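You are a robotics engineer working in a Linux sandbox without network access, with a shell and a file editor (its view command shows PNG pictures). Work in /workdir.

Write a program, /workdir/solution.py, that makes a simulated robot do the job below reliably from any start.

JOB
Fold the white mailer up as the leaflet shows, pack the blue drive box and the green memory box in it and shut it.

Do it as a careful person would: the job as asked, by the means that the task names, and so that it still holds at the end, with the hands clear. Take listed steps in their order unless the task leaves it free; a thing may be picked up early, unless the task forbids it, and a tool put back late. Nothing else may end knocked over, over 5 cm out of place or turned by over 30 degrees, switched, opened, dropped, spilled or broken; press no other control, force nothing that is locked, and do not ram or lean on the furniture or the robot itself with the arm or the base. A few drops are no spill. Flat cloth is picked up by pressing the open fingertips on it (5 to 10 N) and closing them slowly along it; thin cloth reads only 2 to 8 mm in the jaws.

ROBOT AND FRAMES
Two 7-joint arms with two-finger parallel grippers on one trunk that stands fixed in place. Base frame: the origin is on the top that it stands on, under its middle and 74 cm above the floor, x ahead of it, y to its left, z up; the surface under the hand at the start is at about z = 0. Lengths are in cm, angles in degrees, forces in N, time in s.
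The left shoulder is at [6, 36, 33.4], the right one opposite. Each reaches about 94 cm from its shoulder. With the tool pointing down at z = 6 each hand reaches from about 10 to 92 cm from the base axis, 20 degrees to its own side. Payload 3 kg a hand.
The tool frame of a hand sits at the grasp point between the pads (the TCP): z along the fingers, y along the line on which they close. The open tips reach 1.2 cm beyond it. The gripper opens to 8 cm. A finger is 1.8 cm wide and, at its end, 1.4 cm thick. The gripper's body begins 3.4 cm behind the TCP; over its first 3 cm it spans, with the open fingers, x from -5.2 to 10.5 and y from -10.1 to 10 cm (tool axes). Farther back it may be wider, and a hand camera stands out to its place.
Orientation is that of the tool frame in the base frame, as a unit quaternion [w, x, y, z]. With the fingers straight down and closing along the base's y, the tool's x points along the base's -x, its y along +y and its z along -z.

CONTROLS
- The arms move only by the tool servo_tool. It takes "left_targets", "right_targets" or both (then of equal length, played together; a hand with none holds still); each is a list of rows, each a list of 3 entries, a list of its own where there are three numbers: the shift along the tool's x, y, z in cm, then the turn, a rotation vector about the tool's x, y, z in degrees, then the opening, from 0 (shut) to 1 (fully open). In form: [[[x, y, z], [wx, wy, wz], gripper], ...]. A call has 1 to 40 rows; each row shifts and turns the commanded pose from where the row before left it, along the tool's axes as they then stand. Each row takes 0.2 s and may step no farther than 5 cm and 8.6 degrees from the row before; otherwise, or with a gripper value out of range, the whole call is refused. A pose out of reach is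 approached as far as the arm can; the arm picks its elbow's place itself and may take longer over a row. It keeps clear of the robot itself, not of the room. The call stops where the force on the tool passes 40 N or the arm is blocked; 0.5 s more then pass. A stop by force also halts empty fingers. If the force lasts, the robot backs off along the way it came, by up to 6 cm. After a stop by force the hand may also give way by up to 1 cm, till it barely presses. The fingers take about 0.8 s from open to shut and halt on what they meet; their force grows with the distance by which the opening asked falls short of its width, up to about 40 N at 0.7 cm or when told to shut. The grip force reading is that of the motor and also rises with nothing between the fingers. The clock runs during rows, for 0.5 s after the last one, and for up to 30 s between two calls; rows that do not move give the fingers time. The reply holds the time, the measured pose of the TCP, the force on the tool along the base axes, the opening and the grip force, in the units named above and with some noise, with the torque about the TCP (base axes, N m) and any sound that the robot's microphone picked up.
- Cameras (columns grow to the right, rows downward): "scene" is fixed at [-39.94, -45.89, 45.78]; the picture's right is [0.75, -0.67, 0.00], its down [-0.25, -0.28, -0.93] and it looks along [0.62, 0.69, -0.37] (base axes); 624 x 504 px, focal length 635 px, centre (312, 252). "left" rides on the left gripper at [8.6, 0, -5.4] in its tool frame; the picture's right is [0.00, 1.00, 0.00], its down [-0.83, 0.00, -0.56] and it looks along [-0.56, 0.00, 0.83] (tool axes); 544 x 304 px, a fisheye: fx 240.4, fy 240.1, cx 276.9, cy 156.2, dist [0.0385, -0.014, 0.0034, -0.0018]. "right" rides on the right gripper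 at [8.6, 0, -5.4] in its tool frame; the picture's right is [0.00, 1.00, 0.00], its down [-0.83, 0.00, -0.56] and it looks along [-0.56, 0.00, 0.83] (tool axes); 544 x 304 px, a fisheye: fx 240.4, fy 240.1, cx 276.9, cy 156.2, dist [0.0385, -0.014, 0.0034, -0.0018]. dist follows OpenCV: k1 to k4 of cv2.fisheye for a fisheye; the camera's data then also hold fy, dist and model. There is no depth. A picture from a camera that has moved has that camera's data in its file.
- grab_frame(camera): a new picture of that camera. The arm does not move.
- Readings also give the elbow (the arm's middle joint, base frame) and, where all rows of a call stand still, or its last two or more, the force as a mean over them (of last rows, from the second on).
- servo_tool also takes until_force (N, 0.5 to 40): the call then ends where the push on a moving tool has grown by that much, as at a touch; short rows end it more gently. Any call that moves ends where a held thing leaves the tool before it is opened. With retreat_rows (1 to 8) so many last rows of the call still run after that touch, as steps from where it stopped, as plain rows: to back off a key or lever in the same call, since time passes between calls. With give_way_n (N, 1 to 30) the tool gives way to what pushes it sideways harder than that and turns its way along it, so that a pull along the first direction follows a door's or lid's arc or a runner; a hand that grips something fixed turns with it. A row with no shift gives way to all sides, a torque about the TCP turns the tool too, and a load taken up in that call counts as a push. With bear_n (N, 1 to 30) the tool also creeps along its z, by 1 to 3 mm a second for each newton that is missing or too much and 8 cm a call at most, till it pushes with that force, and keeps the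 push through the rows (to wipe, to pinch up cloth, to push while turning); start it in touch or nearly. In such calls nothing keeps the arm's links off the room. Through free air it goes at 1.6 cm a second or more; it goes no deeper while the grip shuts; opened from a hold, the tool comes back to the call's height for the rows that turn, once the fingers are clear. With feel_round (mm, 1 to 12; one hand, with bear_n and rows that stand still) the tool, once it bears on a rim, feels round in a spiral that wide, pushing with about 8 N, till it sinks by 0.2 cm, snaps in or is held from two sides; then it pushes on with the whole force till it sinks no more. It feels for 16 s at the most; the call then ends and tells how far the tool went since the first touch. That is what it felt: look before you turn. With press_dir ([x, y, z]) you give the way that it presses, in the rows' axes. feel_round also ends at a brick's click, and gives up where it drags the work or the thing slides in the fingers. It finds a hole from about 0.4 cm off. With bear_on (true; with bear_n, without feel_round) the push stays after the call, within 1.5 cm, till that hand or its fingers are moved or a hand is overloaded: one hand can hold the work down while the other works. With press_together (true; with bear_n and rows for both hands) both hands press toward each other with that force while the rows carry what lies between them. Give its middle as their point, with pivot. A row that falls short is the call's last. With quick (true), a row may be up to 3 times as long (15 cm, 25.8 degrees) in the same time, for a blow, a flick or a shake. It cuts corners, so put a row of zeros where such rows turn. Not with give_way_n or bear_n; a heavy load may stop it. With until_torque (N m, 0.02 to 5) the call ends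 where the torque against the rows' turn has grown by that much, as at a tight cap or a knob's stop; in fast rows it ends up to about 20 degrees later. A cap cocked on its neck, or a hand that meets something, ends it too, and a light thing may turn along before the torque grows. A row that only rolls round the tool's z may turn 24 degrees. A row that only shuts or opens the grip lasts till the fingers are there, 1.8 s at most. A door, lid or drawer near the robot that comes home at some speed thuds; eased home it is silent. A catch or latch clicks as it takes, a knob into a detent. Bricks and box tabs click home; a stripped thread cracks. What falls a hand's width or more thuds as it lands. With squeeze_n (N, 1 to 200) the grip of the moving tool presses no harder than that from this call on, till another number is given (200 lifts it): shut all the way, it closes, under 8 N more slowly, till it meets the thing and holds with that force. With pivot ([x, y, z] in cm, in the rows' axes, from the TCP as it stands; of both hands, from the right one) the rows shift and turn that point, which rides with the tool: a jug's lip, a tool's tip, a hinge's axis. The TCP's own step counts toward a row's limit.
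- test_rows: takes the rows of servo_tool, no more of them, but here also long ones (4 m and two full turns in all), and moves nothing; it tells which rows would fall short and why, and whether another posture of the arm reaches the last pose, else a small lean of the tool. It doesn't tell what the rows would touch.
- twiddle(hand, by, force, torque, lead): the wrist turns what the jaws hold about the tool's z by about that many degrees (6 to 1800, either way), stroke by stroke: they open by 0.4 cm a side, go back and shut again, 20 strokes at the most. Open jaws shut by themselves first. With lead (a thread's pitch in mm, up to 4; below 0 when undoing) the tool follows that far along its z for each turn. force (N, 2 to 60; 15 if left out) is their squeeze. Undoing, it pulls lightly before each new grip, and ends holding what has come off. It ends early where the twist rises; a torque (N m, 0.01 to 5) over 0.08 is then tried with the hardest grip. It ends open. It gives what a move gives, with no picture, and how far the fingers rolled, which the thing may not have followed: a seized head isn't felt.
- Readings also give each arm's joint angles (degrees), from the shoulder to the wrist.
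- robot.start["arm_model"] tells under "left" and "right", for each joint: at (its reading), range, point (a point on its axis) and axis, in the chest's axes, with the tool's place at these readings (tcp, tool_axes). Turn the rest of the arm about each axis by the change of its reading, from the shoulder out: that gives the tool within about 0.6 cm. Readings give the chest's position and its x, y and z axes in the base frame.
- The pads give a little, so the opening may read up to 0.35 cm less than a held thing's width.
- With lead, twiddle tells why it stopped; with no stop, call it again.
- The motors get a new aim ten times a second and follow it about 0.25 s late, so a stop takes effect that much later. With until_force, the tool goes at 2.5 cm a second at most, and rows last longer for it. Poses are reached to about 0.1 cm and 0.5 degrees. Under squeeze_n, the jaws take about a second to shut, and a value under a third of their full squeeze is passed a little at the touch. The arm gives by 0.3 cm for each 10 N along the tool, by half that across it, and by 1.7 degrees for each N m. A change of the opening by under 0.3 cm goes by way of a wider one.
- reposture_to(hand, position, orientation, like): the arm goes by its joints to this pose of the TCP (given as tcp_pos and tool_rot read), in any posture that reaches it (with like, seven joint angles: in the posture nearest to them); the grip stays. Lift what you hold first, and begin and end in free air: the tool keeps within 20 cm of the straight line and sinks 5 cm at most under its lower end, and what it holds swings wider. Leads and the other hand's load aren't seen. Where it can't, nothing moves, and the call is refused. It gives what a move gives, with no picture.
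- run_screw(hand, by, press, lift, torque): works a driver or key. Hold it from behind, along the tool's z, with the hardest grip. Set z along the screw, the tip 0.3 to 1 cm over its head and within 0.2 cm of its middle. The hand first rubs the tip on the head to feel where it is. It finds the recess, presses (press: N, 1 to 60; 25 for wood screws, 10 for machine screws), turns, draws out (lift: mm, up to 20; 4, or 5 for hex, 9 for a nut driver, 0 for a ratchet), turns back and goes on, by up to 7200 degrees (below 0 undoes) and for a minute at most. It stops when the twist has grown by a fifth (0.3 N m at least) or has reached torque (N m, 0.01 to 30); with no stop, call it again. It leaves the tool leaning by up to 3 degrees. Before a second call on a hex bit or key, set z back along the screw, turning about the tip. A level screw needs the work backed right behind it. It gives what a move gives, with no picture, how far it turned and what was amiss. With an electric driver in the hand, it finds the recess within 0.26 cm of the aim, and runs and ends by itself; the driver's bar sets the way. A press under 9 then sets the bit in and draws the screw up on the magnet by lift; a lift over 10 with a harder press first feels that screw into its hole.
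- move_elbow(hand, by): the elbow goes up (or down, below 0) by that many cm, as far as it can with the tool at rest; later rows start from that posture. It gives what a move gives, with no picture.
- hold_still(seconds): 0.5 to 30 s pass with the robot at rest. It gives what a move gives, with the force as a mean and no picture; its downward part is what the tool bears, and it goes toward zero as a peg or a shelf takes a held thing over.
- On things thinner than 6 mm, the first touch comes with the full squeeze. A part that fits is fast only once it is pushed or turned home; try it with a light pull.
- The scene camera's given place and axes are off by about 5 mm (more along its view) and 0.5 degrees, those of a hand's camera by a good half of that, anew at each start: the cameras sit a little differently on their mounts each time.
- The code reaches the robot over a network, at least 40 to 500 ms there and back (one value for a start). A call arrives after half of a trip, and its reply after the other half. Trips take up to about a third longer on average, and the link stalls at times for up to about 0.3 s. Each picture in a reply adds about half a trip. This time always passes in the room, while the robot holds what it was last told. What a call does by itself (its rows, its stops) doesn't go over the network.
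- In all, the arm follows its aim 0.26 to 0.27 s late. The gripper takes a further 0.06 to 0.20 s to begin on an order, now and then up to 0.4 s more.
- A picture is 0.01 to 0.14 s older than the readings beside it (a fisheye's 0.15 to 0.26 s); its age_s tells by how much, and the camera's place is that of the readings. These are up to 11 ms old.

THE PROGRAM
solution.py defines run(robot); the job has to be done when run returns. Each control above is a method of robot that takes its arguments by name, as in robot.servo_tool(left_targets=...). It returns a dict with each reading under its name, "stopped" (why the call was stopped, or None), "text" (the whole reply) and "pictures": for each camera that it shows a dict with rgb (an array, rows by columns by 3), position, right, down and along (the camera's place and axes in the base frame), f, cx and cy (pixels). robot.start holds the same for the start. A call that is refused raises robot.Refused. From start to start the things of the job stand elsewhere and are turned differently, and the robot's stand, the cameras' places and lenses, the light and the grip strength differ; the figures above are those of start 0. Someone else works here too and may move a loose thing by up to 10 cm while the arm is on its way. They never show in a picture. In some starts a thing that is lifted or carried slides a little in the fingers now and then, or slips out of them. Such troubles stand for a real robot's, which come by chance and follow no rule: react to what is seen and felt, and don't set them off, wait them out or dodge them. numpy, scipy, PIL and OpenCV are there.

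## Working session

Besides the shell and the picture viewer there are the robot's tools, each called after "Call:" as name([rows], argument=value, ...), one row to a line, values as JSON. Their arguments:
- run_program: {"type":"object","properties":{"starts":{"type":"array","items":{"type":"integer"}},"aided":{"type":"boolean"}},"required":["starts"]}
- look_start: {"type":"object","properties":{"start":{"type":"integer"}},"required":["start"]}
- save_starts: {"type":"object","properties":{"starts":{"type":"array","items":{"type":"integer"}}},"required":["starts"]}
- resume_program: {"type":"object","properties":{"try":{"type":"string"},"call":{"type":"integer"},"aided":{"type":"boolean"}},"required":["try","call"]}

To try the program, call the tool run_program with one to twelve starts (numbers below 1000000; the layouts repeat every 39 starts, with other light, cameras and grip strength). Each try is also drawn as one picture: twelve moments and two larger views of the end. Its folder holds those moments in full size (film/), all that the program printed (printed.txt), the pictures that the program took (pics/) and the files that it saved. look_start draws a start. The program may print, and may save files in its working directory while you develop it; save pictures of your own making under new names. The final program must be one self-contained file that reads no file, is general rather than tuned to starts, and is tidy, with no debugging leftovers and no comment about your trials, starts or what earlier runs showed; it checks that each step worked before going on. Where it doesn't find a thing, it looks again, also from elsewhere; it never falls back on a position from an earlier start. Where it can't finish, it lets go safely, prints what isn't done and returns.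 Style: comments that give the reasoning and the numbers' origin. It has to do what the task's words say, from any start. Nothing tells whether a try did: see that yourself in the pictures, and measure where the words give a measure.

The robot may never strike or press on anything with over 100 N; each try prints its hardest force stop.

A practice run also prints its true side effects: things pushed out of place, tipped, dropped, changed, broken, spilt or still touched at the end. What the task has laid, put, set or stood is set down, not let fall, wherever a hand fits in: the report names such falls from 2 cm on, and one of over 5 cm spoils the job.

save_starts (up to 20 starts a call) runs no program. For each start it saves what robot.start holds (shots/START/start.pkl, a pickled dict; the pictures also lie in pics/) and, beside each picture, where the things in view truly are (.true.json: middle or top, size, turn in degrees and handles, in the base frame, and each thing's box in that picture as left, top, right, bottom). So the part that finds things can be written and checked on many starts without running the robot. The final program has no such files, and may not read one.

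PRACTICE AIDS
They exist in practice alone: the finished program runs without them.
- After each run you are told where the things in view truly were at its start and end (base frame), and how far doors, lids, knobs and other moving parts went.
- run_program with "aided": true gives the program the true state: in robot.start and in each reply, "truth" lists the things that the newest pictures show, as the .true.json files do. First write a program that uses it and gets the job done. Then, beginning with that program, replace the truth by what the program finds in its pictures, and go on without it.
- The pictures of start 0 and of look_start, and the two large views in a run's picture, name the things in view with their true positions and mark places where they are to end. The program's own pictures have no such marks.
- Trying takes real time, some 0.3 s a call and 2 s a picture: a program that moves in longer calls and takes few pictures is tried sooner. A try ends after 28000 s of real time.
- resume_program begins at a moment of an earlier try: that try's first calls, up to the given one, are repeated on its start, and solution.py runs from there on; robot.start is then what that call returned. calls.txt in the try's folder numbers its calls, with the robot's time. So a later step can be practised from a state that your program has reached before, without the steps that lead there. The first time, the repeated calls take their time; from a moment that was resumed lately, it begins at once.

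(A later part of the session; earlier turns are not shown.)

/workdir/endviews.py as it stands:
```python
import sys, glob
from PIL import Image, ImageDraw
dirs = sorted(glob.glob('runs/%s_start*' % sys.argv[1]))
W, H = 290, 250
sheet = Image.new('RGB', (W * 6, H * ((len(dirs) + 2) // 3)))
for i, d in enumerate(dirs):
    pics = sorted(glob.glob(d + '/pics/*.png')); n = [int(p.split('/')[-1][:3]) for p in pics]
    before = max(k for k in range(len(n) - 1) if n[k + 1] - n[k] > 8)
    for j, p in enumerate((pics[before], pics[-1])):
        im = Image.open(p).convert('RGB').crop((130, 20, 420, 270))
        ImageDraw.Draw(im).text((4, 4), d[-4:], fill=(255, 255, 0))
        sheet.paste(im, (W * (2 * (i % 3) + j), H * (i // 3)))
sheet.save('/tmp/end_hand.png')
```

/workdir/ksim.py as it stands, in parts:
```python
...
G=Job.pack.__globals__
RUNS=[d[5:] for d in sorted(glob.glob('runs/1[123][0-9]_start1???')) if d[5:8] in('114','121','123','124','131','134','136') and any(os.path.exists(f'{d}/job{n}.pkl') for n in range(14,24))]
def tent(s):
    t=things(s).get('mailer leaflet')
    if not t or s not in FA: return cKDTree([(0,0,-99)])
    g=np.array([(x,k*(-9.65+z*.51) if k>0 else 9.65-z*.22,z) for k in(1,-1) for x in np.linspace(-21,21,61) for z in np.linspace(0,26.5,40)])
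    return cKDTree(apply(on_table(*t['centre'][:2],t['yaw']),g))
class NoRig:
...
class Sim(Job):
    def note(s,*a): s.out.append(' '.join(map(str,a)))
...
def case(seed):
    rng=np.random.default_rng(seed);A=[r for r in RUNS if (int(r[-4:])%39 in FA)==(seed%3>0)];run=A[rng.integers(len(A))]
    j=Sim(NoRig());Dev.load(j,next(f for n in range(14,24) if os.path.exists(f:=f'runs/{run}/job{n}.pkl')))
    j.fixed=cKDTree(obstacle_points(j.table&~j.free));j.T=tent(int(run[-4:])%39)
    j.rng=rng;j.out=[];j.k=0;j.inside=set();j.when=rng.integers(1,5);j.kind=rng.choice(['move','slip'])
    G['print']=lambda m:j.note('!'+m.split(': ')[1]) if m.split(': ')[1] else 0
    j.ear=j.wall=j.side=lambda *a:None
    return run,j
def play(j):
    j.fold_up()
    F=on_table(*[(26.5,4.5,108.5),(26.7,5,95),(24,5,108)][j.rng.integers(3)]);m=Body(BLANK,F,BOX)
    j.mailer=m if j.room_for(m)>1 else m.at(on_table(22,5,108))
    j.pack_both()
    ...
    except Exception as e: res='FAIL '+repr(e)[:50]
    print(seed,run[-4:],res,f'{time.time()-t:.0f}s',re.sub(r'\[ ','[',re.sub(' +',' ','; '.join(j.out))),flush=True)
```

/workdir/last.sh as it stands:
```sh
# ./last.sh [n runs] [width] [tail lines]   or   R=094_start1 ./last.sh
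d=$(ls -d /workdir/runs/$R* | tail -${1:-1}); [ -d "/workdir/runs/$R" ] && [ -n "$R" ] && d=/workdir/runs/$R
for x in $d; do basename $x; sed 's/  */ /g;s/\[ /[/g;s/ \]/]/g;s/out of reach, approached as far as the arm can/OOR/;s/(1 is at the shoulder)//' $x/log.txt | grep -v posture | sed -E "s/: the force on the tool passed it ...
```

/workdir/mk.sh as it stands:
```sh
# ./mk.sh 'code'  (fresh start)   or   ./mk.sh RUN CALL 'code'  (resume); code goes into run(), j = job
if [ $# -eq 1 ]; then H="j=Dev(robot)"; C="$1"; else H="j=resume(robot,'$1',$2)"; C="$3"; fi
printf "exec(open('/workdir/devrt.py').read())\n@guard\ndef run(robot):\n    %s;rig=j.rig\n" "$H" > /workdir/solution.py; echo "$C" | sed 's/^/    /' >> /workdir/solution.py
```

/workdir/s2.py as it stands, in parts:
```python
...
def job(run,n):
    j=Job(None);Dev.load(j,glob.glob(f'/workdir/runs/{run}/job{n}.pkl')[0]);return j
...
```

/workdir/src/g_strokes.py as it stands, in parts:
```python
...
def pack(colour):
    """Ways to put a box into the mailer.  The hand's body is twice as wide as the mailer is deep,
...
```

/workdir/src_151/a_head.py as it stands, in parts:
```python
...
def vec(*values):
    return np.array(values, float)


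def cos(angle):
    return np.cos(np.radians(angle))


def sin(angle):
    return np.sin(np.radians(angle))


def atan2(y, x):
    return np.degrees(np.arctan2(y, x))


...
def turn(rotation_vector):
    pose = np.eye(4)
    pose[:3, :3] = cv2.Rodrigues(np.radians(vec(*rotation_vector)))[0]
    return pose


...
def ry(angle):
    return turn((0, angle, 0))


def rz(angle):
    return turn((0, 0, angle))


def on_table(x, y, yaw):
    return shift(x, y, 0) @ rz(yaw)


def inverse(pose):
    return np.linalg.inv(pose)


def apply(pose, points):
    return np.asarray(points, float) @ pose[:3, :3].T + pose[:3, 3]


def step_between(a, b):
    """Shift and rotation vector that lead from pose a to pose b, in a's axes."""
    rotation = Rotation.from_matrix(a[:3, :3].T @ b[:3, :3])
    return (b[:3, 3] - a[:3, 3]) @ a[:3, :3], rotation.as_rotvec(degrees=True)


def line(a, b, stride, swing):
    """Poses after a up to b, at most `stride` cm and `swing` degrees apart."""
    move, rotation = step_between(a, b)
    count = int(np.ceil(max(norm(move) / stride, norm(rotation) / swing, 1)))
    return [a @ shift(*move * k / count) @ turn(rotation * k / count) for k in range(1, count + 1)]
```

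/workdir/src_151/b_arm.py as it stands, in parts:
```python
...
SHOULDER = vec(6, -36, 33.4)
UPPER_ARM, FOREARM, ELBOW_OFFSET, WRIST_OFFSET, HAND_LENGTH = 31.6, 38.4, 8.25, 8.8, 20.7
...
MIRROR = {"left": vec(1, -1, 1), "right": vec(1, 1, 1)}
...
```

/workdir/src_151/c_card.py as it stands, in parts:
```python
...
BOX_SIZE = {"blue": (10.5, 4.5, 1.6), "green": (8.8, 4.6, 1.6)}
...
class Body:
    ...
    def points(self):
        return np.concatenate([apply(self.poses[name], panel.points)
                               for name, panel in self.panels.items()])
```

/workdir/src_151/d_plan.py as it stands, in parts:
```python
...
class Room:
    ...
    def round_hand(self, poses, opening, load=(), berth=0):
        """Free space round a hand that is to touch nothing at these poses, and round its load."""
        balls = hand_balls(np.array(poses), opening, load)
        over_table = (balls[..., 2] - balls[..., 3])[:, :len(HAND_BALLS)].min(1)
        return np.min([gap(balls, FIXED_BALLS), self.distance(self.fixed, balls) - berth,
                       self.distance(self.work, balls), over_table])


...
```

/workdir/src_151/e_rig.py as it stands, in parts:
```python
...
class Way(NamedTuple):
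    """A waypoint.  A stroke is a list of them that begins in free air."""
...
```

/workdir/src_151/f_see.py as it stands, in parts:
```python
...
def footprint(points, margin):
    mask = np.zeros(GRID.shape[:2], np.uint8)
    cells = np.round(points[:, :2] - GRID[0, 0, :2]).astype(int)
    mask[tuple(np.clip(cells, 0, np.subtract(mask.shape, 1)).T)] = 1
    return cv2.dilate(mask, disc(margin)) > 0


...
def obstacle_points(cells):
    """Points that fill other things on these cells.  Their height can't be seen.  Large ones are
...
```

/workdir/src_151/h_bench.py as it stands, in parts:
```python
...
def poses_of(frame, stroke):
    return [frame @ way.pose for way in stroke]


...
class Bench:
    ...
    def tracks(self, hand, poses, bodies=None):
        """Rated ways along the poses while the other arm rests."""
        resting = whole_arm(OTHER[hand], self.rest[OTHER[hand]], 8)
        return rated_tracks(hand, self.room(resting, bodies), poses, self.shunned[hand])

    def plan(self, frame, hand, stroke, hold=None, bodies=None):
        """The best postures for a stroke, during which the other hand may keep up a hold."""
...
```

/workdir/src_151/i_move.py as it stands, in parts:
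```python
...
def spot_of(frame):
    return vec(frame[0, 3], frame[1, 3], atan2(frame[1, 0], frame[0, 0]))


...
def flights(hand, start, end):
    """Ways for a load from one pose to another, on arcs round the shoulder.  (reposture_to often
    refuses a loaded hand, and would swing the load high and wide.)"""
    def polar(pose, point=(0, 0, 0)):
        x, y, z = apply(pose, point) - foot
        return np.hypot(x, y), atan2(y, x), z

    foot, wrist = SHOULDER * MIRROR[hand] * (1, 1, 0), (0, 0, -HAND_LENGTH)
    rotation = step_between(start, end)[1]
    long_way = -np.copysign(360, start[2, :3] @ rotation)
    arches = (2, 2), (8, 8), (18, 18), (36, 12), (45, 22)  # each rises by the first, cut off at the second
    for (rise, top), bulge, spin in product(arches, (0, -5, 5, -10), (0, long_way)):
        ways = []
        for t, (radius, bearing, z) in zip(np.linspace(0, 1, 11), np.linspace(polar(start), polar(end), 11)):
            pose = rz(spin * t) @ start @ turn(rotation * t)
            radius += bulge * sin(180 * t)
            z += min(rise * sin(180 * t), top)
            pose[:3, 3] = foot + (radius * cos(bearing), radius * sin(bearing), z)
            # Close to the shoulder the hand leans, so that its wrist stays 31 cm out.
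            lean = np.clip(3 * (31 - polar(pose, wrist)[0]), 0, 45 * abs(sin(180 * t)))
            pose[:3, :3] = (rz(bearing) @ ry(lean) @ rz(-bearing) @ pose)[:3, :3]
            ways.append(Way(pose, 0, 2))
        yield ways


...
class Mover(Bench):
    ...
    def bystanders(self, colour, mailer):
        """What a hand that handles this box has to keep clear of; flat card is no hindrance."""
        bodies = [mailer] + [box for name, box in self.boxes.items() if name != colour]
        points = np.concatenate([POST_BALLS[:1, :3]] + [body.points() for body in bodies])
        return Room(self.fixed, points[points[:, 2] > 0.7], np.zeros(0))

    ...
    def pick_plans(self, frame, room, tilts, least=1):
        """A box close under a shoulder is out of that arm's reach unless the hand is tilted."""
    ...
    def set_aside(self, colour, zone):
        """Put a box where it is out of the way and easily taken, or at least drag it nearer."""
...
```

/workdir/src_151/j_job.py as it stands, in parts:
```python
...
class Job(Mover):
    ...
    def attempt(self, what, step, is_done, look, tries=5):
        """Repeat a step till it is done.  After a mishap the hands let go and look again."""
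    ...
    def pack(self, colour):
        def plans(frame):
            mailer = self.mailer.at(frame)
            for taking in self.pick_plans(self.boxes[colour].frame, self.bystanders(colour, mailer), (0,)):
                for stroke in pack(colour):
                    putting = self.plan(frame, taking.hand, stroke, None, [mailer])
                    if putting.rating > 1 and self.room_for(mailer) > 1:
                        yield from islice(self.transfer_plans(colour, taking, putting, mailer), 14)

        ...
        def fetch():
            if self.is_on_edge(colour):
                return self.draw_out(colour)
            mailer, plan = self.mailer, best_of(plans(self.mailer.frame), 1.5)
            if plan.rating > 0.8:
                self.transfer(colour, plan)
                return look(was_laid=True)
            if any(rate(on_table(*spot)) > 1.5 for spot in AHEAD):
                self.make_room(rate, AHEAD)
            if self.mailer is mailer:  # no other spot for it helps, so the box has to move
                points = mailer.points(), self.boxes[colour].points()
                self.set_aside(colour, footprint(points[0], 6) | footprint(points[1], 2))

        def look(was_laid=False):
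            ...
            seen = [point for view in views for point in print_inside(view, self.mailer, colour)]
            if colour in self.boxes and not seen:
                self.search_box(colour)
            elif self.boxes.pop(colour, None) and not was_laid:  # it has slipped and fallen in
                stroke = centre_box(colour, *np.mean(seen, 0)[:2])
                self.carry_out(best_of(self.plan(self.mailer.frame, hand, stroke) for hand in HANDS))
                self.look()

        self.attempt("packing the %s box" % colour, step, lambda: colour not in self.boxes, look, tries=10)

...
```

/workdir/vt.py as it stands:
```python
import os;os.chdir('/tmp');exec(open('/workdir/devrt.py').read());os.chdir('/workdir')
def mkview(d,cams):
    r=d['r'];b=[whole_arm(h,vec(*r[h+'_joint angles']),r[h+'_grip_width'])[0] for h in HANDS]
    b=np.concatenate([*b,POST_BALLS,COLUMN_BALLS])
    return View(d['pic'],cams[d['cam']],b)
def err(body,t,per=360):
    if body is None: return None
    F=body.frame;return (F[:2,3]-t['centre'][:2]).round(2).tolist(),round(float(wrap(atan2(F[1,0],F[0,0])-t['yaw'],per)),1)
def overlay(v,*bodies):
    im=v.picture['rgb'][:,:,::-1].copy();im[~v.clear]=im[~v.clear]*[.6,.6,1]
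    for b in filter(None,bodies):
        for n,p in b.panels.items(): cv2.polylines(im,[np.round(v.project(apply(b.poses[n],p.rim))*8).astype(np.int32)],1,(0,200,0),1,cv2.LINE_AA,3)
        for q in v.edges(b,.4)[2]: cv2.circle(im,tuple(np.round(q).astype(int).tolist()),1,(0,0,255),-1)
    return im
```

View /tmp/m.png

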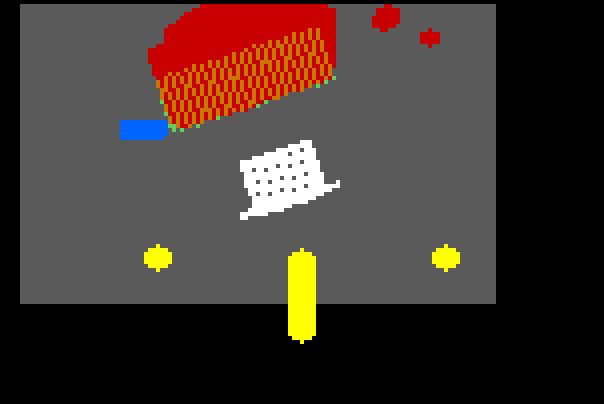

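```bash
cd /workdir && cat > t15.py <<'E'
from s2 import *
j=job('154_start1192',270);c='blue';m=j.mailer;F=m.frame
room=j.bystanders(c,m)
for B in (j.boxes[c].frame,on_table(48,48,-90)):
  for taking in j.pick_plans(B,room,(0,)):
    for si,s in enumerate(pack(c)):
        p=j.plan(F,taking.hand,s,None,[m]);hand=taking.hand
        before, after = poses_of(taking.frame, taking.stroke), poses_of(p.frame, p.stroke)
        load = apply(inverse(taking.stroke[3].pose), list(product((-4, -1.3, 1.3, 4), (-1.2, 1.2), [0.8])))
        print(hand,'toolx',before[-1][:3,0],'->',after[0][:3,0],after[0][:3,3])
        names=list(product(((2, 2), (8, 8), (18, 18), (36, 12), (45, 22)), (0, -5, 5, -10), (0, 1)));o=[]
        for nm,flight in zip(names,flights(hand, before[-1], after[0])):
            poses = [flight[0].pose]
            for way in flight[1:-1]: poses += line(poses[-1], way.pose, 3, 15)
            berth = np.minimum(np.arange(len(poses) - 1), 1.8)
            fr=[room.round_hand([q], BOX_SIZE[c][1], np.insert(load, 3, 1.3, 1), b_)+.8 for q,b_ in zip(poses[1:],berth)]
            r=j.tracks(hand, before + poses + after, [m])[1]
            if len(r) and r[0]>0: o.append((round(float(min(min(fr),r[0])),1),nm,'free %.1f@%d/%d arm %.1f'%(min(fr),np.argmin(fr),len(fr),r[0])))
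        for x in sorted(o)[::-1][:4]: print('    ',*x)
E
python3 t15.py
```

```text
left toolx [ 0.  1. -0.] -> [ 0.1  1.  -0.2] [28.6  5.4 13. ]
     -0.2 ((45, 22), -10, 0) free -0.2@2/22 arm 0.7
     -0.4 ((36, 12), -10, 0) free -0.4@2/18 arm 0.5
     -0.5 ((45, 22), -5, 0) free -0.5@3/25 arm 0.4
     -0.8 ((18, 18), -10, 0) free -0.8@2/20 arm 0.1
left toolx [ 0.  1. -0.] -> [ 0.6 -0.7 -0.2] [28.6  5.4 13. ]
     -0.7 ((45, 22), -10, 0) free -0.7@2/22 arm 0.1
left toolx [ 0.  1. -0.] -> [-0.1 -1.   0.2] [28.6  5.4 13. ]
     0.7 ((8, 8), -10, 0) free 0.7@2/18 arm 0.9
     0.6 ((45, 22), -10, 0) free 0.6@2/25 arm 1.3
     0.6 ((18, 18), -10, 0) free 0.6@2/21 arm 1.0
     0.5 ((36, 12), -10, 0) free 0.5@2/21 arm 1.3
left toolx [ 0.  1. -0.] -> [-0.6  0.7  0.2] [28.6  5.4 13. ]
     -0.0 ((45, 22), -10, 0) free -0.0@2/22 arm 0.9
     -0.2 ((36, 12), -10, 0) free -0.2@2/18 arm 0.8
     -0.3 ((45, 22), -5, 0) free -0.3@2/25 arm 0.6
     -0.5 ((18, 18), -10, 0) free -0.5@2/20 arm 0.4
left toolx [-0. -1. -0.] -> [ 0.1  1.  -0.2] [28.6  5.4 13. ]
left toolx [-0. -1. -0.] -> [ 0.6 -0.7 -0.2] [28.6  5.4 13. ]
left toolx [-0. -1. -0.] -> [-0.1 -1.   0.2] [28.6  5.4 13. ]
     -0.2 ((45, 22), -10, 0) free -0.2@2/22 arm 0.7
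     -0.4 ((36, 12), -10, 0) free -0.4@2/18 arm 0.5
     -0.5 ((45, 22), -5, 0) free -0.5@3/25 arm 0.4
     -0.8 ((18, 18), -10, 0) free -0.8@2/20 arm 0.1
left toolx [-0. -1. -0.] -> [-0.6  0.7  0.2] [28.6  5.4 13. ]
     -0.7 ((45, 22), -10, 0) free -0.7@2/22 arm 0.2
     -0.9 ((36, 12), -10, 0) free -0.9@2/18 arm 0.0
left toolx [-0.  1. -0.] -> [ 0.1  1.  -0.2] [28.6  5.4 13. ]
     -0.1 ((45, 22), -10, 0) free -0.1@7/25 arm 0.8
     -0.6 ((45, 22), -5, 0) free -0.6@7/25 arm 0.5
     -1.6 ((45, 22), 0, 0) free -1.6@7/25 arm 0.2
     -2.1 ((45, 22), 5, 0) free -2.1@10/26 arm 0.1
left toolx [-0.  1. -0.] -> [ 0.6 -0.7 -0.2] [28.6  5.4 13. ]
left toolx [-0.  1. -0.] -> [-0.1 -1.   0.2] [28.6  5.4 13. ]
     0.1 ((45, 22), -10, 0) free 0.1@7/25 arm 1.4
     -0.9 ((36, 12), -10, 0) free -0.9@6/21 arm 0.6
     -1.1 ((45, 22), -5, 0) free -1.1@8/25 arm 0.6
     -1.8 ((45, 22), 0, 0) free -1.8@10/25 arm 0.0
left toolx [-0.  1. -0.] -> [-0.6  0.7  0.2] [28.6  5.4 13. ]
     0.2 ((45, 22), -10, 0) free 0.2@6/25 arm 1.5
     -1.0 ((45, 22), -5, 0) free -1.0@7/25 arm 1.0
     -1.6 ((45, 22), 0, 0) free -1.6@7/25 arm 0.6
```

```bash
cd /workdir && nproc && cat > t15.py <<'E'
from s2 import *
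def flights2(hand, start, end):
    def polar(pose, point=(0, 0, 0)):
        x, y, z = apply(pose, point) - foot
        return np.hypot(x, y), atan2(y, x), z
    foot, wrist = SHOULDER * MIRROR[hand] * (1, 1, 0), (0, 0, -HAND_LENGTH)
    rotation = step_between(start, end)[1]
    long_way = -np.copysign(360, start[2, :3] @ rotation)
    a,b_=vec(*polar(start)),vec(*polar(end))
    for (rise, top,wait), bulge, spin in product(((45,22,0),(36,12,.1),(45,22,.1),(70,22,.1),(70,30,.1)), (0, -5, 5, -10,-15), (0,)):
        ways = []
        for t in np.linspace(0, 1, 11):
            u=max(t-wait,0)/(1-wait);radius,bearing,z=a+u*(b_-a)
            pose = rz(spin * u) @ start @ turn(rotation * u)
            radius += bulge * sin(180 * t)
            z += min(rise * sin(180 * t), top)
            pose[:3, 3] = foot + (radius * cos(bearing), radius * sin(bearing), z)
            lean = np.clip(3 * (31 - polar(pose, wrist)[0]), 0, 45 * abs(sin(180 * t)))
            pose[:3, :3] = (rz(bearing) @ ry(lean) @ rz(-bearing) @ pose)[:3, :3]
            ways.append(Way(pose, 0, 2))
        yield (rise,top,wait,bulge),ways
j=job('154_start1192',270);c='blue';m=j.mailer;F=m.frame
room=j.bystanders(c,m)
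for B in (j.boxes[c].frame,on_table(48,48,-90)):
  o=[]
  for taking in j.pick_plans(B,room,(0,)):
    for si,s in enumerate(pack(c)):
        p=j.plan(F,taking.hand,s,None,[m]);hand=taking.hand
        before, after = poses_of(taking.frame, taking.stroke), poses_of(p.frame, p.stroke)
        load = apply(inverse(taking.stroke[3].pose), list(product((-4, -1.3, 1.3, 4), (-1.2, 1.2), [0.8])))
        for nm,flight in flights2(hand, before[-1], after[0]):
            poses = [flight[0].pose]
            for way in flight[1:-1]: poses += line(poses[-1], way.pose, 3, 15)
            berth = np.minimum(np.arange(len(poses) - 1), 1.8)
            fr=[room.round_hand([q], BOX_SIZE[c][1], np.insert(load, 3, 1.3, 1), b_)+.8 for q,b_ in zip(poses[1:],berth)]
            r=j.tracks(hand, before + poses + after, [m])[1]
            if len(r) and r[0]>0: o.append((round(float(min(min(fr),r[0])),1),si,nm,'free %.1f@%d/%d arm %.1f'%(min(fr),np.argmin(fr),len(fr),r[0])))
  print(spot_of(B))
  for x in sorted(o)[::-1][:14]: print('    ',*x)
E
python3 t15.py; grep -h -m3 -E "found|transfer blue" $(for s in $(seq 22 39 1200); do ls -d runs/1[2-5]?_start$s/log.txt 2>/dev/null; done) | sed 's/  */ /g'
```

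```text
2
[ 37.9  39.7 -91.1]
     1.6 3 (45, 22, 0.1, -15) free 1.6@2/22 arm 1.6
     1.5 3 (45, 22, 0.1, -10) free 1.5@2/24 arm 1.6
     1.5 3 (45, 22, 0.1, -15) free 1.6@2/23 arm 1.5
     1.5 3 (36, 12, 0.1, -10) free 1.6@2/20 arm 1.5
     1.5 3 (36, 12, 0.1, -15) free 1.5@2/18 arm 1.5
     1.5 2 (45, 22, 0.1, -10) free 1.5@2/24 arm 1.5
     1.5 2 (45, 22, 0.1, -15) free 1.6@2/25 arm 1.5
     1.5 2 (36, 12, 0.1, -5) free 1.5@2/20 arm 1.5
     1.5 2 (36, 12, 0.1, -10) free 1.6@2/20 arm 1.5
     1.5 2 (36, 12, 0.1, -15) free 1.5@2/21 arm 1.6
     1.5 0 (45, 22, 0.1, -10) free 1.5@2/24 arm 1.5
     1.5 0 (45, 22, 0.1, -15) free 1.6@2/22 arm 1.5
     1.5 0 (36, 12, 0.1, -10) free 1.6@2/20 arm 1.5
     1.5 0 (36, 12, 0.1, -15) free 1.5@2/18 arm 1.5
[ 48.  48. -90.]
     2.9 3 (70, 30, 0.1, 0) free 3.6@9/28 arm 2.9
     2.9 3 (70, 22, 0.1, -10) free 3.5@10/25 arm 2.9
     2.9 3 (45, 22, 0.1, -10) free 2.9@7/24 arm 2.9
     2.9 0 (70, 30, 0.1, 0) free 3.7@9/28 arm 2.9
     2.9 0 (70, 30, 0.1, -5) free 4.7@8/28 arm 2.9
     2.9 0 (70, 30, 0.1, -10) free 5.2@8/28 arm 2.9
     2.9 0 (70, 30, 0.1, -15) free 5.3@2/28 arm 2.9
     2.9 0 (70, 22, 0.1, -10) free 3.3@11/25 arm 2.9
     2.9 0 (70, 22, 0.1, -15) free 4.9@10/25 arm 2.9
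     2.9 0 (45, 22, 0.1, -10) free 3.1@7/24 arm 2.9
     2.9 0 (45, 22, 0.1, -15) free 4.1@7/25 arm 2.9
     2.8 3 (70, 30, 0.1, -5) free 4.7@8/28 arm 2.8
     2.8 3 (70, 30, 0.1, -10) free 5.2@8/28 arm 2.8
     2.8 3 (70, 30, 0.1, -15) free 5.3@2/28 arm 2.8
18 found [ 13. 11. -82.] [ 25. 35. 135.] [ 4. -16. -104.]
31 <transfer blue left 1.7 tilt42 [ 26. 36. 135.] [ 38. 40. -45.]
274 <transfer blue left 1.9 tilt0 [ 38. 40. -46.] [27. 4. 95.]
17 found [ 13. 11. -82.] [ 25. 35. 133.] [ 4. -16. -104.]
30 <transfer blue left 1.7 tilt42 [ 25. 36. 135.] [ 38. 40. -45.]
260 <transfer blue left 1.5 tilt0 [ 38. 40. -45.] [ 27. 5. 108.]
17 found [ 13. 11. -82.] [ 25. 35. 131.] [ 4. -16. -104.]
30 <transfer blue left 1.7 tilt42 [ 25. 36. 135.] [ 38. 40. -45.]
271 <transfer blue left 1.6 tilt0 [ 38. 40. -46.] [ 27. 5. 109.]
17 found [ 13. 11. -83.] [ 25. 35. 135.] [ 4. -16. -104.]
27 <transfer blue left 1.8 tilt42 [ 25. 35. 135.] [ 38. 40. -90.]
268 <transfer blue left 1.5 tilt0 [ 38. 40. -91.] [ 48. 48. -90.]
18 found [ 13. 11. -82.] [ 25. 35. 133.] [ 4. -16. 76.]
31 <transfer blue left 2.5 tilt42 [ 26. 36. 136.] [ 38. 40. -90.]
270 <transfer blue left 1.6 tilt0 [ 38. 40. -91.] [ 48. 48. -90.]
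```

```bash
cd /workdir && cat ed.py; python3 - <<'E'
def sub(f,a,b):
    s=open('src/'+f).read();assert s.count(a)==1,(a,s.count(a));open('src/'+f,'w').write(s.replace(a,b))
sub('i_move.py','''    arches = (2, 2), (8, 8), (18, 18), (36, 12), (45, 22)  # each rises by the first, cut off at the second
    for (rise, top), bulge, spin in product(arches, (0, -5, 5, -10), (0, long_way)):
        ways = []
        for t, (radius, bearing, z) in zip(np.linspace(0, 1, 11), np.linspace(polar(start), polar(end), 11)):
            pose = rz(spin * t) @ start @ turn(rotation * t)
''','''    # An arch rises by its first number and is cut off at the second.  The third is the share of the
    # way that goes up on the spot, as it must beside the leaflet or the mailer.
    arches = (2, 2, 0), (8, 8, 0), (18, 18, 0), (36, 12, 0), (36, 12, 0.1), (45, 22, 0), (45, 22, 0.1)
    for (rise, top, lift), bulge, spin in product(arches, (0, -5, 5, -10), (0, long_way)):
        ways = []
        for t in np.linspace(0, 1, 11):
            share = max(t - lift, 0) / (1 - lift)
            radius, bearing, z = (1 - share) * polar(start) + share * polar(end)
            pose = rz(spin * share) @ start @ turn(rotation * share)
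''')
sub('i_move.py','''        return np.hypot(x, y), atan2(y, x), z
''','''        return vec(np.hypot(x, y), atan2(y, x), z)
''')
sub('j_job.py','''                points = mailer.points(), self.boxes[colour].points()
                self.set_aside(colour, footprint(points[0], 6) | footprint(points[1], 2))
''','''                dead_ends[footprint(self.boxes[colour].points(), 2)] = True
                self.set_aside(colour, dead_ends | footprint(mailer.points(), 6))
''')
sub('j_job.py','''        self.attempt("packing the %s box" % colour,''','''        dead_ends = np.zeros_like(self.zone)  # cells from which no way into the mailer was found
        self.attempt("packing the %s box" % colour,''')
sub('j_job.py','putting, mailer), 14)','putting, mailer), 20)')
E
cat > t16.py <<'E'
"undisturbed box logistics on every stored survey: python3 t16.py part parts"
from ksim import *
R=[d[5:] for d in sorted(glob.glob('runs/1[1-5][0-9]_start1???')) if int(d[5:8])>=114 and any(os.path.exists(f'{d}/job{n}.pkl') for n in range(14,24))]
sel=eval(sys.argv[3]) if len(sys.argv)>3 else range(39)
R=[r for r in R if int(r[-4:])%39 in sel]
for i,run in list(enumerate(R))[int(sys.argv[1])::int(sys.argv[2])]:
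    j=Sim(NoRig());Dev.load(j,next(f for n in range(14,24) if os.path.exists(f:=f'runs/{run}/job{n}.pkl')))
    j.fixed=cKDTree(obstacle_points(j.table&~j.free));j.T=tent(int(run[-4:])%39)
    j.rng=np.random.default_rng(i);j.out=[];j.k=0;j.inside=set();j.when=-1
    G['print']=lambda m:j.note('!'+m.split(': ')[1]) if m.split(': ')[1] else 0
    j.ear=j.wall=j.side=lambda *a:None
    t=time.time();res='ok'
    try: play(j)
    except Exception as e: res='FAIL '+repr(e)[:50]
    print(int(run[-4:])%39,run,res,f'{time.time()-t:.0f}s',re.sub(r'\[ ','[',re.sub(' +',' ','; '.join(j.out))),flush=True)
E
export OMP_NUM_THREADS=1 OPENBLAS_NUM_THREADS=1
(SRC=/workdir/src_151 timeout 400 python3 t16.py 0 1 '[22]' > /tmp/o1 2>&1 & timeout 400 python3 t16.py 0 1 '[22]' > /tmp/o2 2>&1; wait); cut -c1-220 /tmp/o1; echo; cut -c1-220 /tmp/o2
```

```text
def sub(p,*pairs):
    p='/workdir/src/'+p+'.py' if '/' not in p else p;s=open(p).read()
    for a,b in zip(pairs[::2],pairs[1::2]):
        if isinstance(a,tuple):
            i=s.index(a[0]);k=s.index(a[1],i) if a[1] else len(s);s=s[:i]+b+s[k:]
        else:
            assert s.count(a)==1,(s.count(a),a);s=s.replace(a,b)
    open(p,'w').write(s)
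22 121_start1036 ok 4s g1.3 [45 -26 -135]; b2.1 [38 40 -45]; g2.0 IN; b1.8 IN; GAP0.8
22 131_start1075 ok 2s g1.3 [45 -26 45]; b1.6 [38 40 -45]; g1.8 IN; b1.6 IN HIGH
22 139_start1114 ok 2s g1.4 [45 -26 45]; b1.4 [38 40 -45]; g2.0 IN; b1.7 IN HIGH
22 147_start1153 FAIL Unfinished('packing the blue box') 156s g1.4 [45 -26 45]; b1.8 [38 40 -90]; g2.0 IN; b1.7 [48 48 -90]; b1.4 [38 40 90] HIGH; b1.7 [48 48 90]; b1.6 [38 40 90]; b1.7 [48 48 90]; b1.6 [38 40 90]; b1.7 
22 154_start1192 FAIL Unfinished('packing the blue box') 179s g1.6 [45 -26 45]; b2.4 [38 40 -90]; g2.0 IN; b1.8 [48 48 -90]; b1.4 [38 40 90] HIGH; b1.8 [48 48 90]; b1.6 [38 40 90]; b1.8 [48 48 90]; b1.6 [38 40 90]; b1.8 

22 121_start1036 ok 4s g1.3 [45 -26 -135]; b2.1 [38 40 -45]; g2.0 IN; b1.8 IN; GAP0.8
22 131_start1075 ok 2s g1.3 [45 -26 45]; b1.6 [38 40 -45]; g1.8 IN; b1.9 IN
22 139_start1114 ok 2s g1.4 [45 -26 45]; b1.4 [38 40 -45]; g2.0 IN; b1.9 IN
22 147_start1153 ok 2s g1.4 [45 -26 45]; b1.8 [38 40 -90]; g2.0 IN; b1.7 IN
22 154_start1192 ok 1s g1.6 [45 -26 45]; b2.4 [38 40 -90]; g2.0 IN; b1.7 IN
```

```bash
cd /workdir && export OMP_NUM_THREADS=1 OPENBLAS_NUM_THREADS=1
(timeout 570 python3 t16.py 0 2 > /tmp/o1 2>&1 & timeout 570 python3 t16.py 1 2 > /tmp/o2 2>&1; wait); cat /tmp/o1 /tmp/o2 | wc -l; cat /tmp/o1 /tmp/o2 | cut -d' ' -f1 | sort -n | uniq | wc -l; cat /tmp/o1 /tmp/o2 | sort -n | grep -E "FAIL|GAP|HIGH|IN;.*\].*IN|stroke" | cut -c1-200
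```

```text
25
25
8 114_start1022 ok 40s b2.4 [36 26 -90]; stroke1.9; g2.0 IN; b2.4 IN
16 114_start1030 ok 46s drag b; stroke1.3; [13 -5 -166]; b1.3 [29 64 0]; g2.8 [12 67 0]; g1.1 IN HIGH; b1.2 IN
17 114_start1031 ok 84s g2.3 [35 25 0]; g2.0 IN; b2.5 [33 -19 0]; b1.7 IN
18 114_start1032 ok 67s b2.2 [36 21 90]; g1.6 [36 -23 45]; g1.5 IN HIGH; b2.7 IN
20 121_start1034 ok 45s drag b; stroke2.1; [17 12 -170]; b1.3 [36 21 90]; g1.8 [45 -32 180]; g1.6 IN; b1.7 IN
21 121_start1035 ok 50s g1.3 [32 49 90]; b2.7 [32 -50 90]; stroke2.6; g1.7 IN; b2.6 IN
22 121_start1036 ok 5s g1.3 [45 -26 -135]; b2.1 [38 40 -45]; g2.0 IN; b1.8 IN; GAP0.8
26 121_start1040 ok 57s b1.8 [37 -43 0]; drag g; stroke2.9; [22 -50 129]; drag g; stroke2.3; [25 -63 129]; stroke2.4; g1.7 IN; b1.5 IN
28 121_start1042 ok 19s drag b; stroke2.8; [37 -29 -80]; b2.4 [34 -51 0]; g1.9 [34 51 0]; g1.3 IN; b2.0 IN
```

```bash
cd /workdir && export OMP_NUM_THREADS=1 OPENBLAS_NUM_THREADS=1; cat /tmp/o1 /tmp/o2 | sort -n | cut -c1-150; uptime; ps aux --sort=-%cpu | head -4 | cut -c1-150; timeout 300 python3 -m cProfile -s cumtime t16.py 0 9 '[18]' | head -45 | cut -c1-150
```

```text
4 114_start1018 ok 17s b1.4 [36 21 90]; g2.6 [41 -36 -135]; g1.2 IN; b1.7 IN
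8 114_start1022 ok 40s b2.4 [36 26 -90]; stroke1.9; g2.0 IN; b2.4 IN
9 114_start1023 ok 55s b2.2 [39 -37 45]; g2.2 [37 22 0]; g2.6 IN; b1.7 IN
10 114_start1024 ok 54s g2.2 [35 25 0]; b1.6 [34 -51 0]; g2.0 IN; b2.0 IN
11 114_start1025 ok 7s g2.1 [36 26 90]; b1.3 [34 -51 45]; g2.1 IN; b1.6 IN
12 114_start1026 ok 17s g2.6 [35 25 0]; b2.6 [34 -51 0]; g2.0 IN; b2.0 IN
13 114_start1027 ok 117s b1.1 [20 71 0]; g2.8 [29 57 0]; g1.1 IN; b1.1 IN
14 114_start1028 ok 37s g2.6 [37 22 0]; b2.4 [38 -40 45]; g2.6 IN; b2.7 IN
15 114_start1029 ok 28s g2.1 [32 27 -90]; b2.1 [29 -58 0]; g1.9 IN; b1.1 IN
16 114_start1030 ok 46s drag b; stroke1.3; [13 -5 -166]; b1.3 [29 64 0]; g2.8 [12 67 0]; g1.1 IN HIGH; b1.2 IN
17 114_start1031 ok 84s g2.3 [35 25 0]; g2.0 IN; b2.5 [33 -19 0]; b1.7 IN
18 114_start1032 ok 67s b2.2 [36 21 90]; g1.6 [36 -23 45]; g1.5 IN HIGH; b2.7 IN
19 121_start1033 ok 1s g2.1 [45 -26 0]; g1.8 IN; b2.1 IN
20 121_start1034 ok 45s drag b; stroke2.1; [17 12 -170]; b1.3 [36 21 90]; g1.8 [45 -32 180]; g1.6 IN; b1.7 IN
21 121_start1035 ok 50s g1.3 [32 49 90]; b2.7 [32 -50 90]; stroke2.6; g1.7 IN; b2.6 IN
22 121_start1036 ok 5s g1.3 [45 -26 -135]; b2.1 [38 40 -45]; g2.0 IN; b1.8 IN; GAP0.8
23 121_start1037 ok 11s g1.5 [45 -26 0]; b1.4 [37 35 135]; g1.8 IN; b2.0 IN
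24 121_start1038 ok 30s b1.7 [31 28 90]; g2.6 [29 58 0]; g1.0 IN; b2.8 IN
25 121_start1039 ok 15s g1.9 [32 27 -90]; b1.4 [32 -50 -90]; g1.9 IN; b1.2 IN
26 121_start1040 ok 57s b1.8 [37 -43 0]; drag g; stroke2.9; [22 -50 129]; drag g; stroke2.3; [25 -63 129]; stroke2.4; g1.7 IN; b1.5 IN
27 121_start1041 ok 38s b1.6 [42 -38 45]; g1.6 [33 -19 0]; g2.4 IN; b2.6 IN
28 121_start1042 ok 19s drag b; stroke2.8; [37 -29 -80]; b2.4 [34 -51 0]; g1.9 [34 51 0]; g1.3 IN; b2.0 IN
29 121_start1043 ok 18s b2.8 [36 21 90]; g2.2 [44 -28 0]; g1.9 IN; b1.7 IN
30 121_start1044 ok 30s b1.3 [28 59 90]; g1.6 [36 25 90]; g1.7 IN; b2.1 IN
31 123_start1045 ok 33s g2.8 [36 27 90]; b2.0 [34 -51 0]; g1.8 IN; b2.1 IN
 06:12:15 up 17:28,  0 users,  load average: 1.84, 1.82, 1.40
USER       PID %CPU %MEM    VSZ   RSS TTY      STAT START   TIME COMMAND
root     10974  0.5  0.0      0     0 ?        I    Dec22   3:44 [kdamond.0]
root         1  0.4  0.3  67672 15600 ?        S<Ll Dec22   5:11 /process_api --firecracker-init --addr 0.0.0.0:2024 --max-ws-buffer-size 32768 --bloc
18 114_start1032 ok 77s b2.2 [36 21 90]; g1.4 [33 -19 -45]; g2.7 IN; b1.7 IN
         45778006 function calls (45762803 primitive calls) in 77.208 seconds

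   Ordered by: cumulative time

   ncalls  tottime  percall  cumtime  percall filename:lineno(function)
        1    0.000    0.000   76.735   76.735 ksim.py:58(play)
        4    0.000    0.000   76.723   19.181 j_job.py:36(attempt)
       11    0.005    0.000   76.700    6.973 h_bench.py:25(best_of)
        1    0.000    0.000   76.402   76.402 j_job.py:282(pack_both)
        2    0.000    0.000   76.402   38.201 j_job.py:198(pack)
        3    0.000    0.000   76.402   25.467 j_job.py:210(step)
        3    0.000    0.000   76.401   25.467 j_job.py:217(fetch)
     1047    0.079    0.000   62.568    0.060 i_move.py:196(transfer_plans)
     1347    0.030    0.000   58.851    0.044 h_bench.py:57(tracks)
     1347    0.217    0.000   57.132    0.042 d_plan.py:104(rated_tracks)
        2    0.000    0.000   45.480   22.740 i_move.py:312(set_aside)
      462    0.001    0.000   45.464    0.098 i_move.py:323(<genexpr>)
      469    0.006    0.000   45.303    0.097 i_move.py:314(plans)
     1333    4.733    0.004   32.462    0.024 b_arm.py:77(follow)
      492    0.002    0.000   31.228    0.063 j_job.py:199(plans)
      440    0.001    0.000   31.133    0.071 {built-in method builtins.any}
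        7    0.000    0.000   24.398    3.485 j_job.py:224(<genexpr>)
        6    0.000    0.000   24.397    4.066 j_job.py:207(rate)
   109734    4.060    0.000   22.397    0.000 b_arm.py:26(chain)
     2666    0.161    0.000   17.342    0.007 d_plan.py:73(clearance)
      404    0.011    0.000   13.632    0.034 h_bench.py:62(plan)
      411    0.005    0.000   13.282    0.032 i_move.py:181(plan_beside)
    77880    0.045    0.000   12.628    0.000 {built-in method builtins.sorted}
     8344   11.759    0.001   12.017    0.001 d_plan.py:68(distance)
   769489    3.001    0.000    9.609    0.000 b_arm.py:17(swung)
  1423920    3.819    0.000    9.491    0.000 b_arm.py:12(cross)
      215    0.007    0.000    7.323    0.034 i_move.py:187(pick_plans)
     6767    0.102    0.000    7.051    0.001 i_move.py:199(strays)
    74437    0.623    0.000    6.883    0.000 i_move.py:79(table_round)
     5928    1.170    0.000    6.670    0.001 i_move.py:35(flights)
  5695680    5.672    0.000    5.672    0.000 {method 'take' of 'numpy.ndarray' objects}
    76584    1.561    0.000    5.084    0.000 a_head.py:98(step_between)
    39313    0.729    0.000    4.959    0.000 a_head.py:104(line)
    12197    3.741    0.000    4.799    0.000 d_plan.py:50(gap)
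    74466    0.164    0.000    4.103    0.000 f_see.py:200(distance_from)
    74466    3.940    0.000    3.940    0.000 {distanceTransform}
   401151    0.898    0.000    3.900    0.000 a_head.py:68(turn)
     4013    0.338    0.000    3.049    0.001 d_plan.py:33(arm_balls)
  1034583    2.564    0.000    2.564    0.000 {method 'reduce' of 'numpy.ufunc' objects}
```

```bash
cd /workdir && export OMP_NUM_THREADS=1 OPENBLAS_NUM_THREADS=1; sed -i 's/int(d\[5:8\])>=114/int(d[5:8])>=123/' t16.py; ls -d runs/1[2-5][0-9]_start1??? | wc -l
(timeout 3000 python3 t16.py 0 2 > /tmp/o1 2>&1 & timeout 3000 python3 t16.py 1 2 > /tmp/o2 2>&1; wait); cat /tmp/o1 /tmp/o2 | wc -l;  cat /tmp/o1 /tmp/o2 | sort -n | grep -E "FAIL|GAP|HIGH|IN;.*\].*IN" | cut -c1-200
```

```text
186
Still running in the background as job /tmp/bash_jobs.1000/f658f3149ca5 (pid 27676).
```

```bash
cd /workdir && python3 endviews.py 153
```

```text
(no output)
```

View /tmp/end_hand.png

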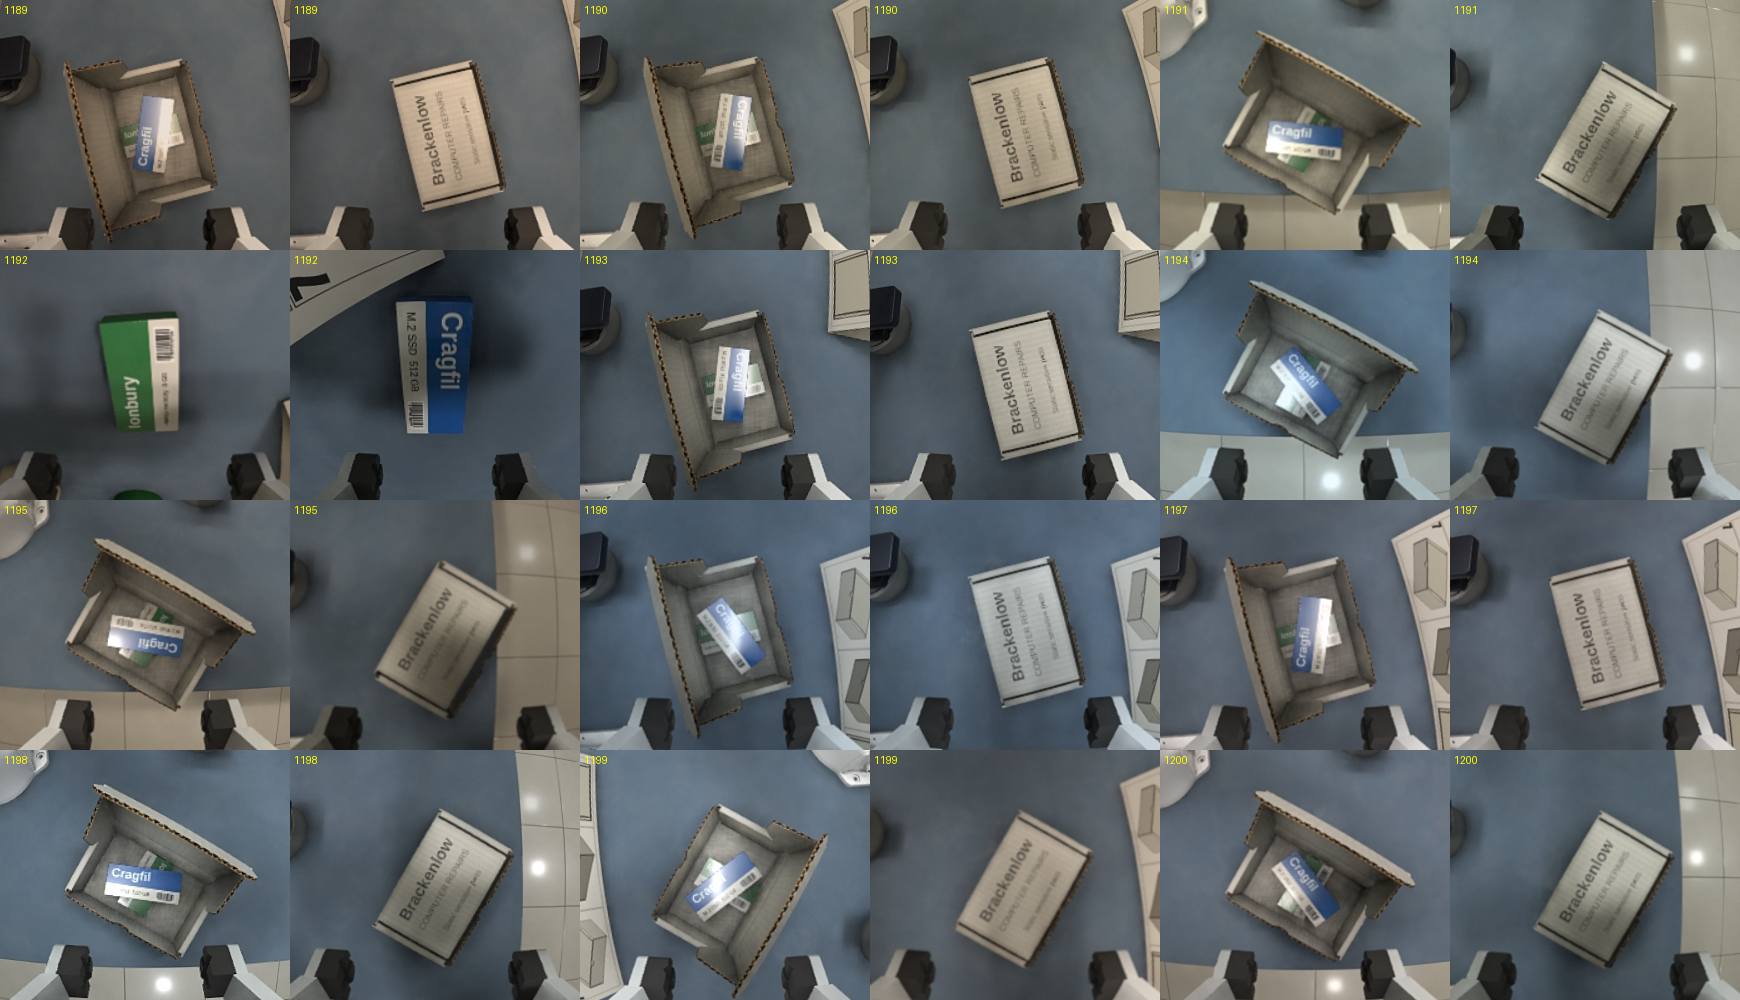

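```bash
cd /workdir && ./mk.sh 154_start1192 270 "j.boxes.pop('green',None);j.pack('blue');j.close_up();j.stand_back()"; cat solution.py
```

```text
exec(open('/workdir/devrt.py').read())
@guard
def run(robot):
    j=resume(robot,'154_start1192',270);rig=j.rig
    j.boxes.pop('green',None);j.pack('blue');j.close_up();j.stand_back()
```

Call:
resume_program(try="154_start1192", call=270, aided=true)

```text
start 1192: the program ran to its end; ended at 1061 s after 93 calls; force stops 1, the hardest at 40 N; side effects: none; picture: runs/155_start1192/film.png
truly, at the start (base frame, cm): white mailer middle [13.0, 11.4, 0.2], turned -82.0 degrees; blue drive box middle [25.4, 35.8, 0.8], turned -45.0 degrees; white mailer inside top [13.4, 11.4, 0.3], turned -82.0 degrees; green memory box middle [3.6, -16.1, 0.8], turned 77.0 degrees; mailer leaflet middle [53.2, 15.3, 13.3], turned -72.0 degrees; insulating tape middle [66.0, -21.0, 1.0], turned -90.0 degrees; white mailer tuck flap middle [37.2, 14.6, 0.2], turned to -0.0 degrees (shut 90.0, open 0.0); white mailer right lid wing middle [30.8, 3.8, 0.2], turned to 0.0 degrees (shut 90.0, open 0.0)
truly, at the end (base frame, cm): white mailer left wall top middle [26.0, -18.1, 6.1], turned to 87.2 degrees (shut 90.0, open 0.0); white mailer left outer wall middle [26.1, -18.4, 3.1], turned to 89.5 degrees (shut 90.0, open 0.0); white mailer left lid wing middle [25.8, -17.3, 3.9], turned to 88.6 degrees (shut 90.0, open 0.0); white mailer left inner wall middle [25.9, -17.7, 3.2], turned to 92.4 degrees (shut 90.0, open 0.0)
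truly, parts that move: white mailer tuck flap turns from 90 (shut) to 0 (open) degrees: -0 at the start, -0 to 100.7 on the way, 90.6 at the end; white mailer right lid wing turns from 90 (shut) to 0 (open) degrees: 0 at the start, 0 to 157.9 on the way, 90.8 at the end; white mailer left lid wing turns from 90 (shut) to 0 (open) degrees: 0 at the start, -0.7 to 153 on the way, 88.6 at the end; white mailer left back ear turns from 90 (shut) to 0 (open) degrees: 0 at the start, 0 to 142.9 on the way, 89.5 at the end; white mailer left inner wall turns from 90 (shut) to 0 (open) degrees: 0 at the start, 0 to 111.5 on the way, 92.4 at the end; white mailer back wall turns from 90 (shut) to 0 (open) degrees: -0 at the start, -0 to 91.3 on the way, 91.2 at the end; white mailer lid turns from 90 (shut) to 0 (open) degrees: -0 at the start, -1.9 to 88.3 on the way, 88.3 at the end; white mailer left outer wall turns from 90 (shut) to 0 (open) degrees: -0 at the start, -0 to 90.4 on the way, 89.5 at the end
```

```bash
cd /workdir && cp good3.py solution.py; ./last.sh 1 150
```

```text
155_start1192
270 <transfer blue L1.5 tilt0 [38. 40. -91.] [27. 5. 109.]
282 t802 L1.6 see [26.8 4.8 108.9] |
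288 t818 L2.9 see [27.8 10. 120.] |
304 t865 R2.4 see [27.8 9.7 120.] lw88 |
312 t889 L2.6 see [28.1 -9.7 60.] |
326 t933 L2.5 see [28.2 -9.7 59.7] rw91 |
334 t957 R2.7 see [23.9 -9.9 103.7] |
347 t996 L2.7 see [23.9 -9.8 103.7] T25 |
362 t1055 L2.7 see [24. -9.9 103.5] B91 L93 T84 | T91 L88
```

```bash
cat /tmp/o1 /tmp/o2 | wc -l;  cat /tmp/o1 /tmp/o2 | sort -n | grep -E "FAIL|GAP|IN;.*\].*IN" | cut -c1-200
```

```text
86
6 124_start1059 ok 102s g2.6 [29 58 0]; b1.1 [6 60 180]; g1.0 IN; b2.7 [29 58 0]; b1.6 IN
6 136_start1098 ok 116s g2.7 [29 58 0]; b1.1 [6 60 180]; g1.0 IN; b2.7 [29 58 0]; b1.9 IN
```

```bash
cat /tmp/bash_jobs.1000/f658f3149ca5/stdout | cut -c1-170; cp /tmp/o1 /tmp/u1; cp /tmp/o2 /tmp/u2
```

```text
186
121
1 136_start1093 ok 4s g2.2 [34 -51 0]; b2.2 [33 28 135]; g1.2 IN HIGH; b1.6 IN
1 150_start1171 ok 3s g2.2 [34 -51 0]; b2.4 [33 28 135]; g1.2 IN HIGH; b1.6 IN
4 150_start1174 ok 17s b1.4 [36 21 90]; g2.6 [41 -36 -135]; g1.2 IN HIGH; b2.1 IN
6 124_start1059 ok 102s g2.6 [29 58 0]; b1.1 [6 60 180]; g1.0 IN; b2.7 [29 58 0]; b1.6 IN
6 136_start1098 ok 116s g2.7 [29 58 0]; b1.1 [6 60 180]; g1.0 IN; b2.7 [29 58 0]; b1.9 IN
6 145_start1137 ok 121s g2.6 [29 58 0]; b1.1 [6 60 180]; g1.1 IN; b2.7 [29 58 0]; b1.6 IN
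6 150_start1176 ok 117s g2.7 [29 58 0]; b1.1 [6 60 180]; g1.1 IN; b2.7 [29 58 0]; b1.6 IN
8 145_start1139 ok 40s b2.2 [36 26 -90]; stroke1.1; GAP0.2; g2.0 IN; b2.4 IN
16 131_start1069 ok 45s drag b; stroke1.2; [13 -5 -166]; b1.3 [29 64 0]; g2.8 [12 67 0]; g1.1 IN HIGH; b1.2 IN
18 139_start1110 ok 65s b2.1 [36 21 90]; g1.6 [36 -23 45]; g1.5 IN HIGH; b2.7 IN
26 147_start1157 ok 5s b1.5 [38 -38 0]; g1.6 [34 -52 0]; g1.2 IN HIGH; b1.5 IN
27 131_start1080 ok 45s b1.7 [42 -39 45]; g1.8 [33 -19 0]; g1.7 IN; b2.0 IN HIGH
27 144_start1119 ok 48s b1.6 [42 -39 45]; g1.8 [33 -19 0]; g1.7 IN; b1.9 IN HIGH
27 147_start1158 ok 47s b1.6 [42 -39 45]; g1.8 [33 -19 0]; g1.7 IN; b1.9 IN HIGH
35 144_start1127 ok 13s b1.3 [36 26 180]; g1.7 [38 -39 -135]; g1.1 IN HIGH; b1.6 IN
```

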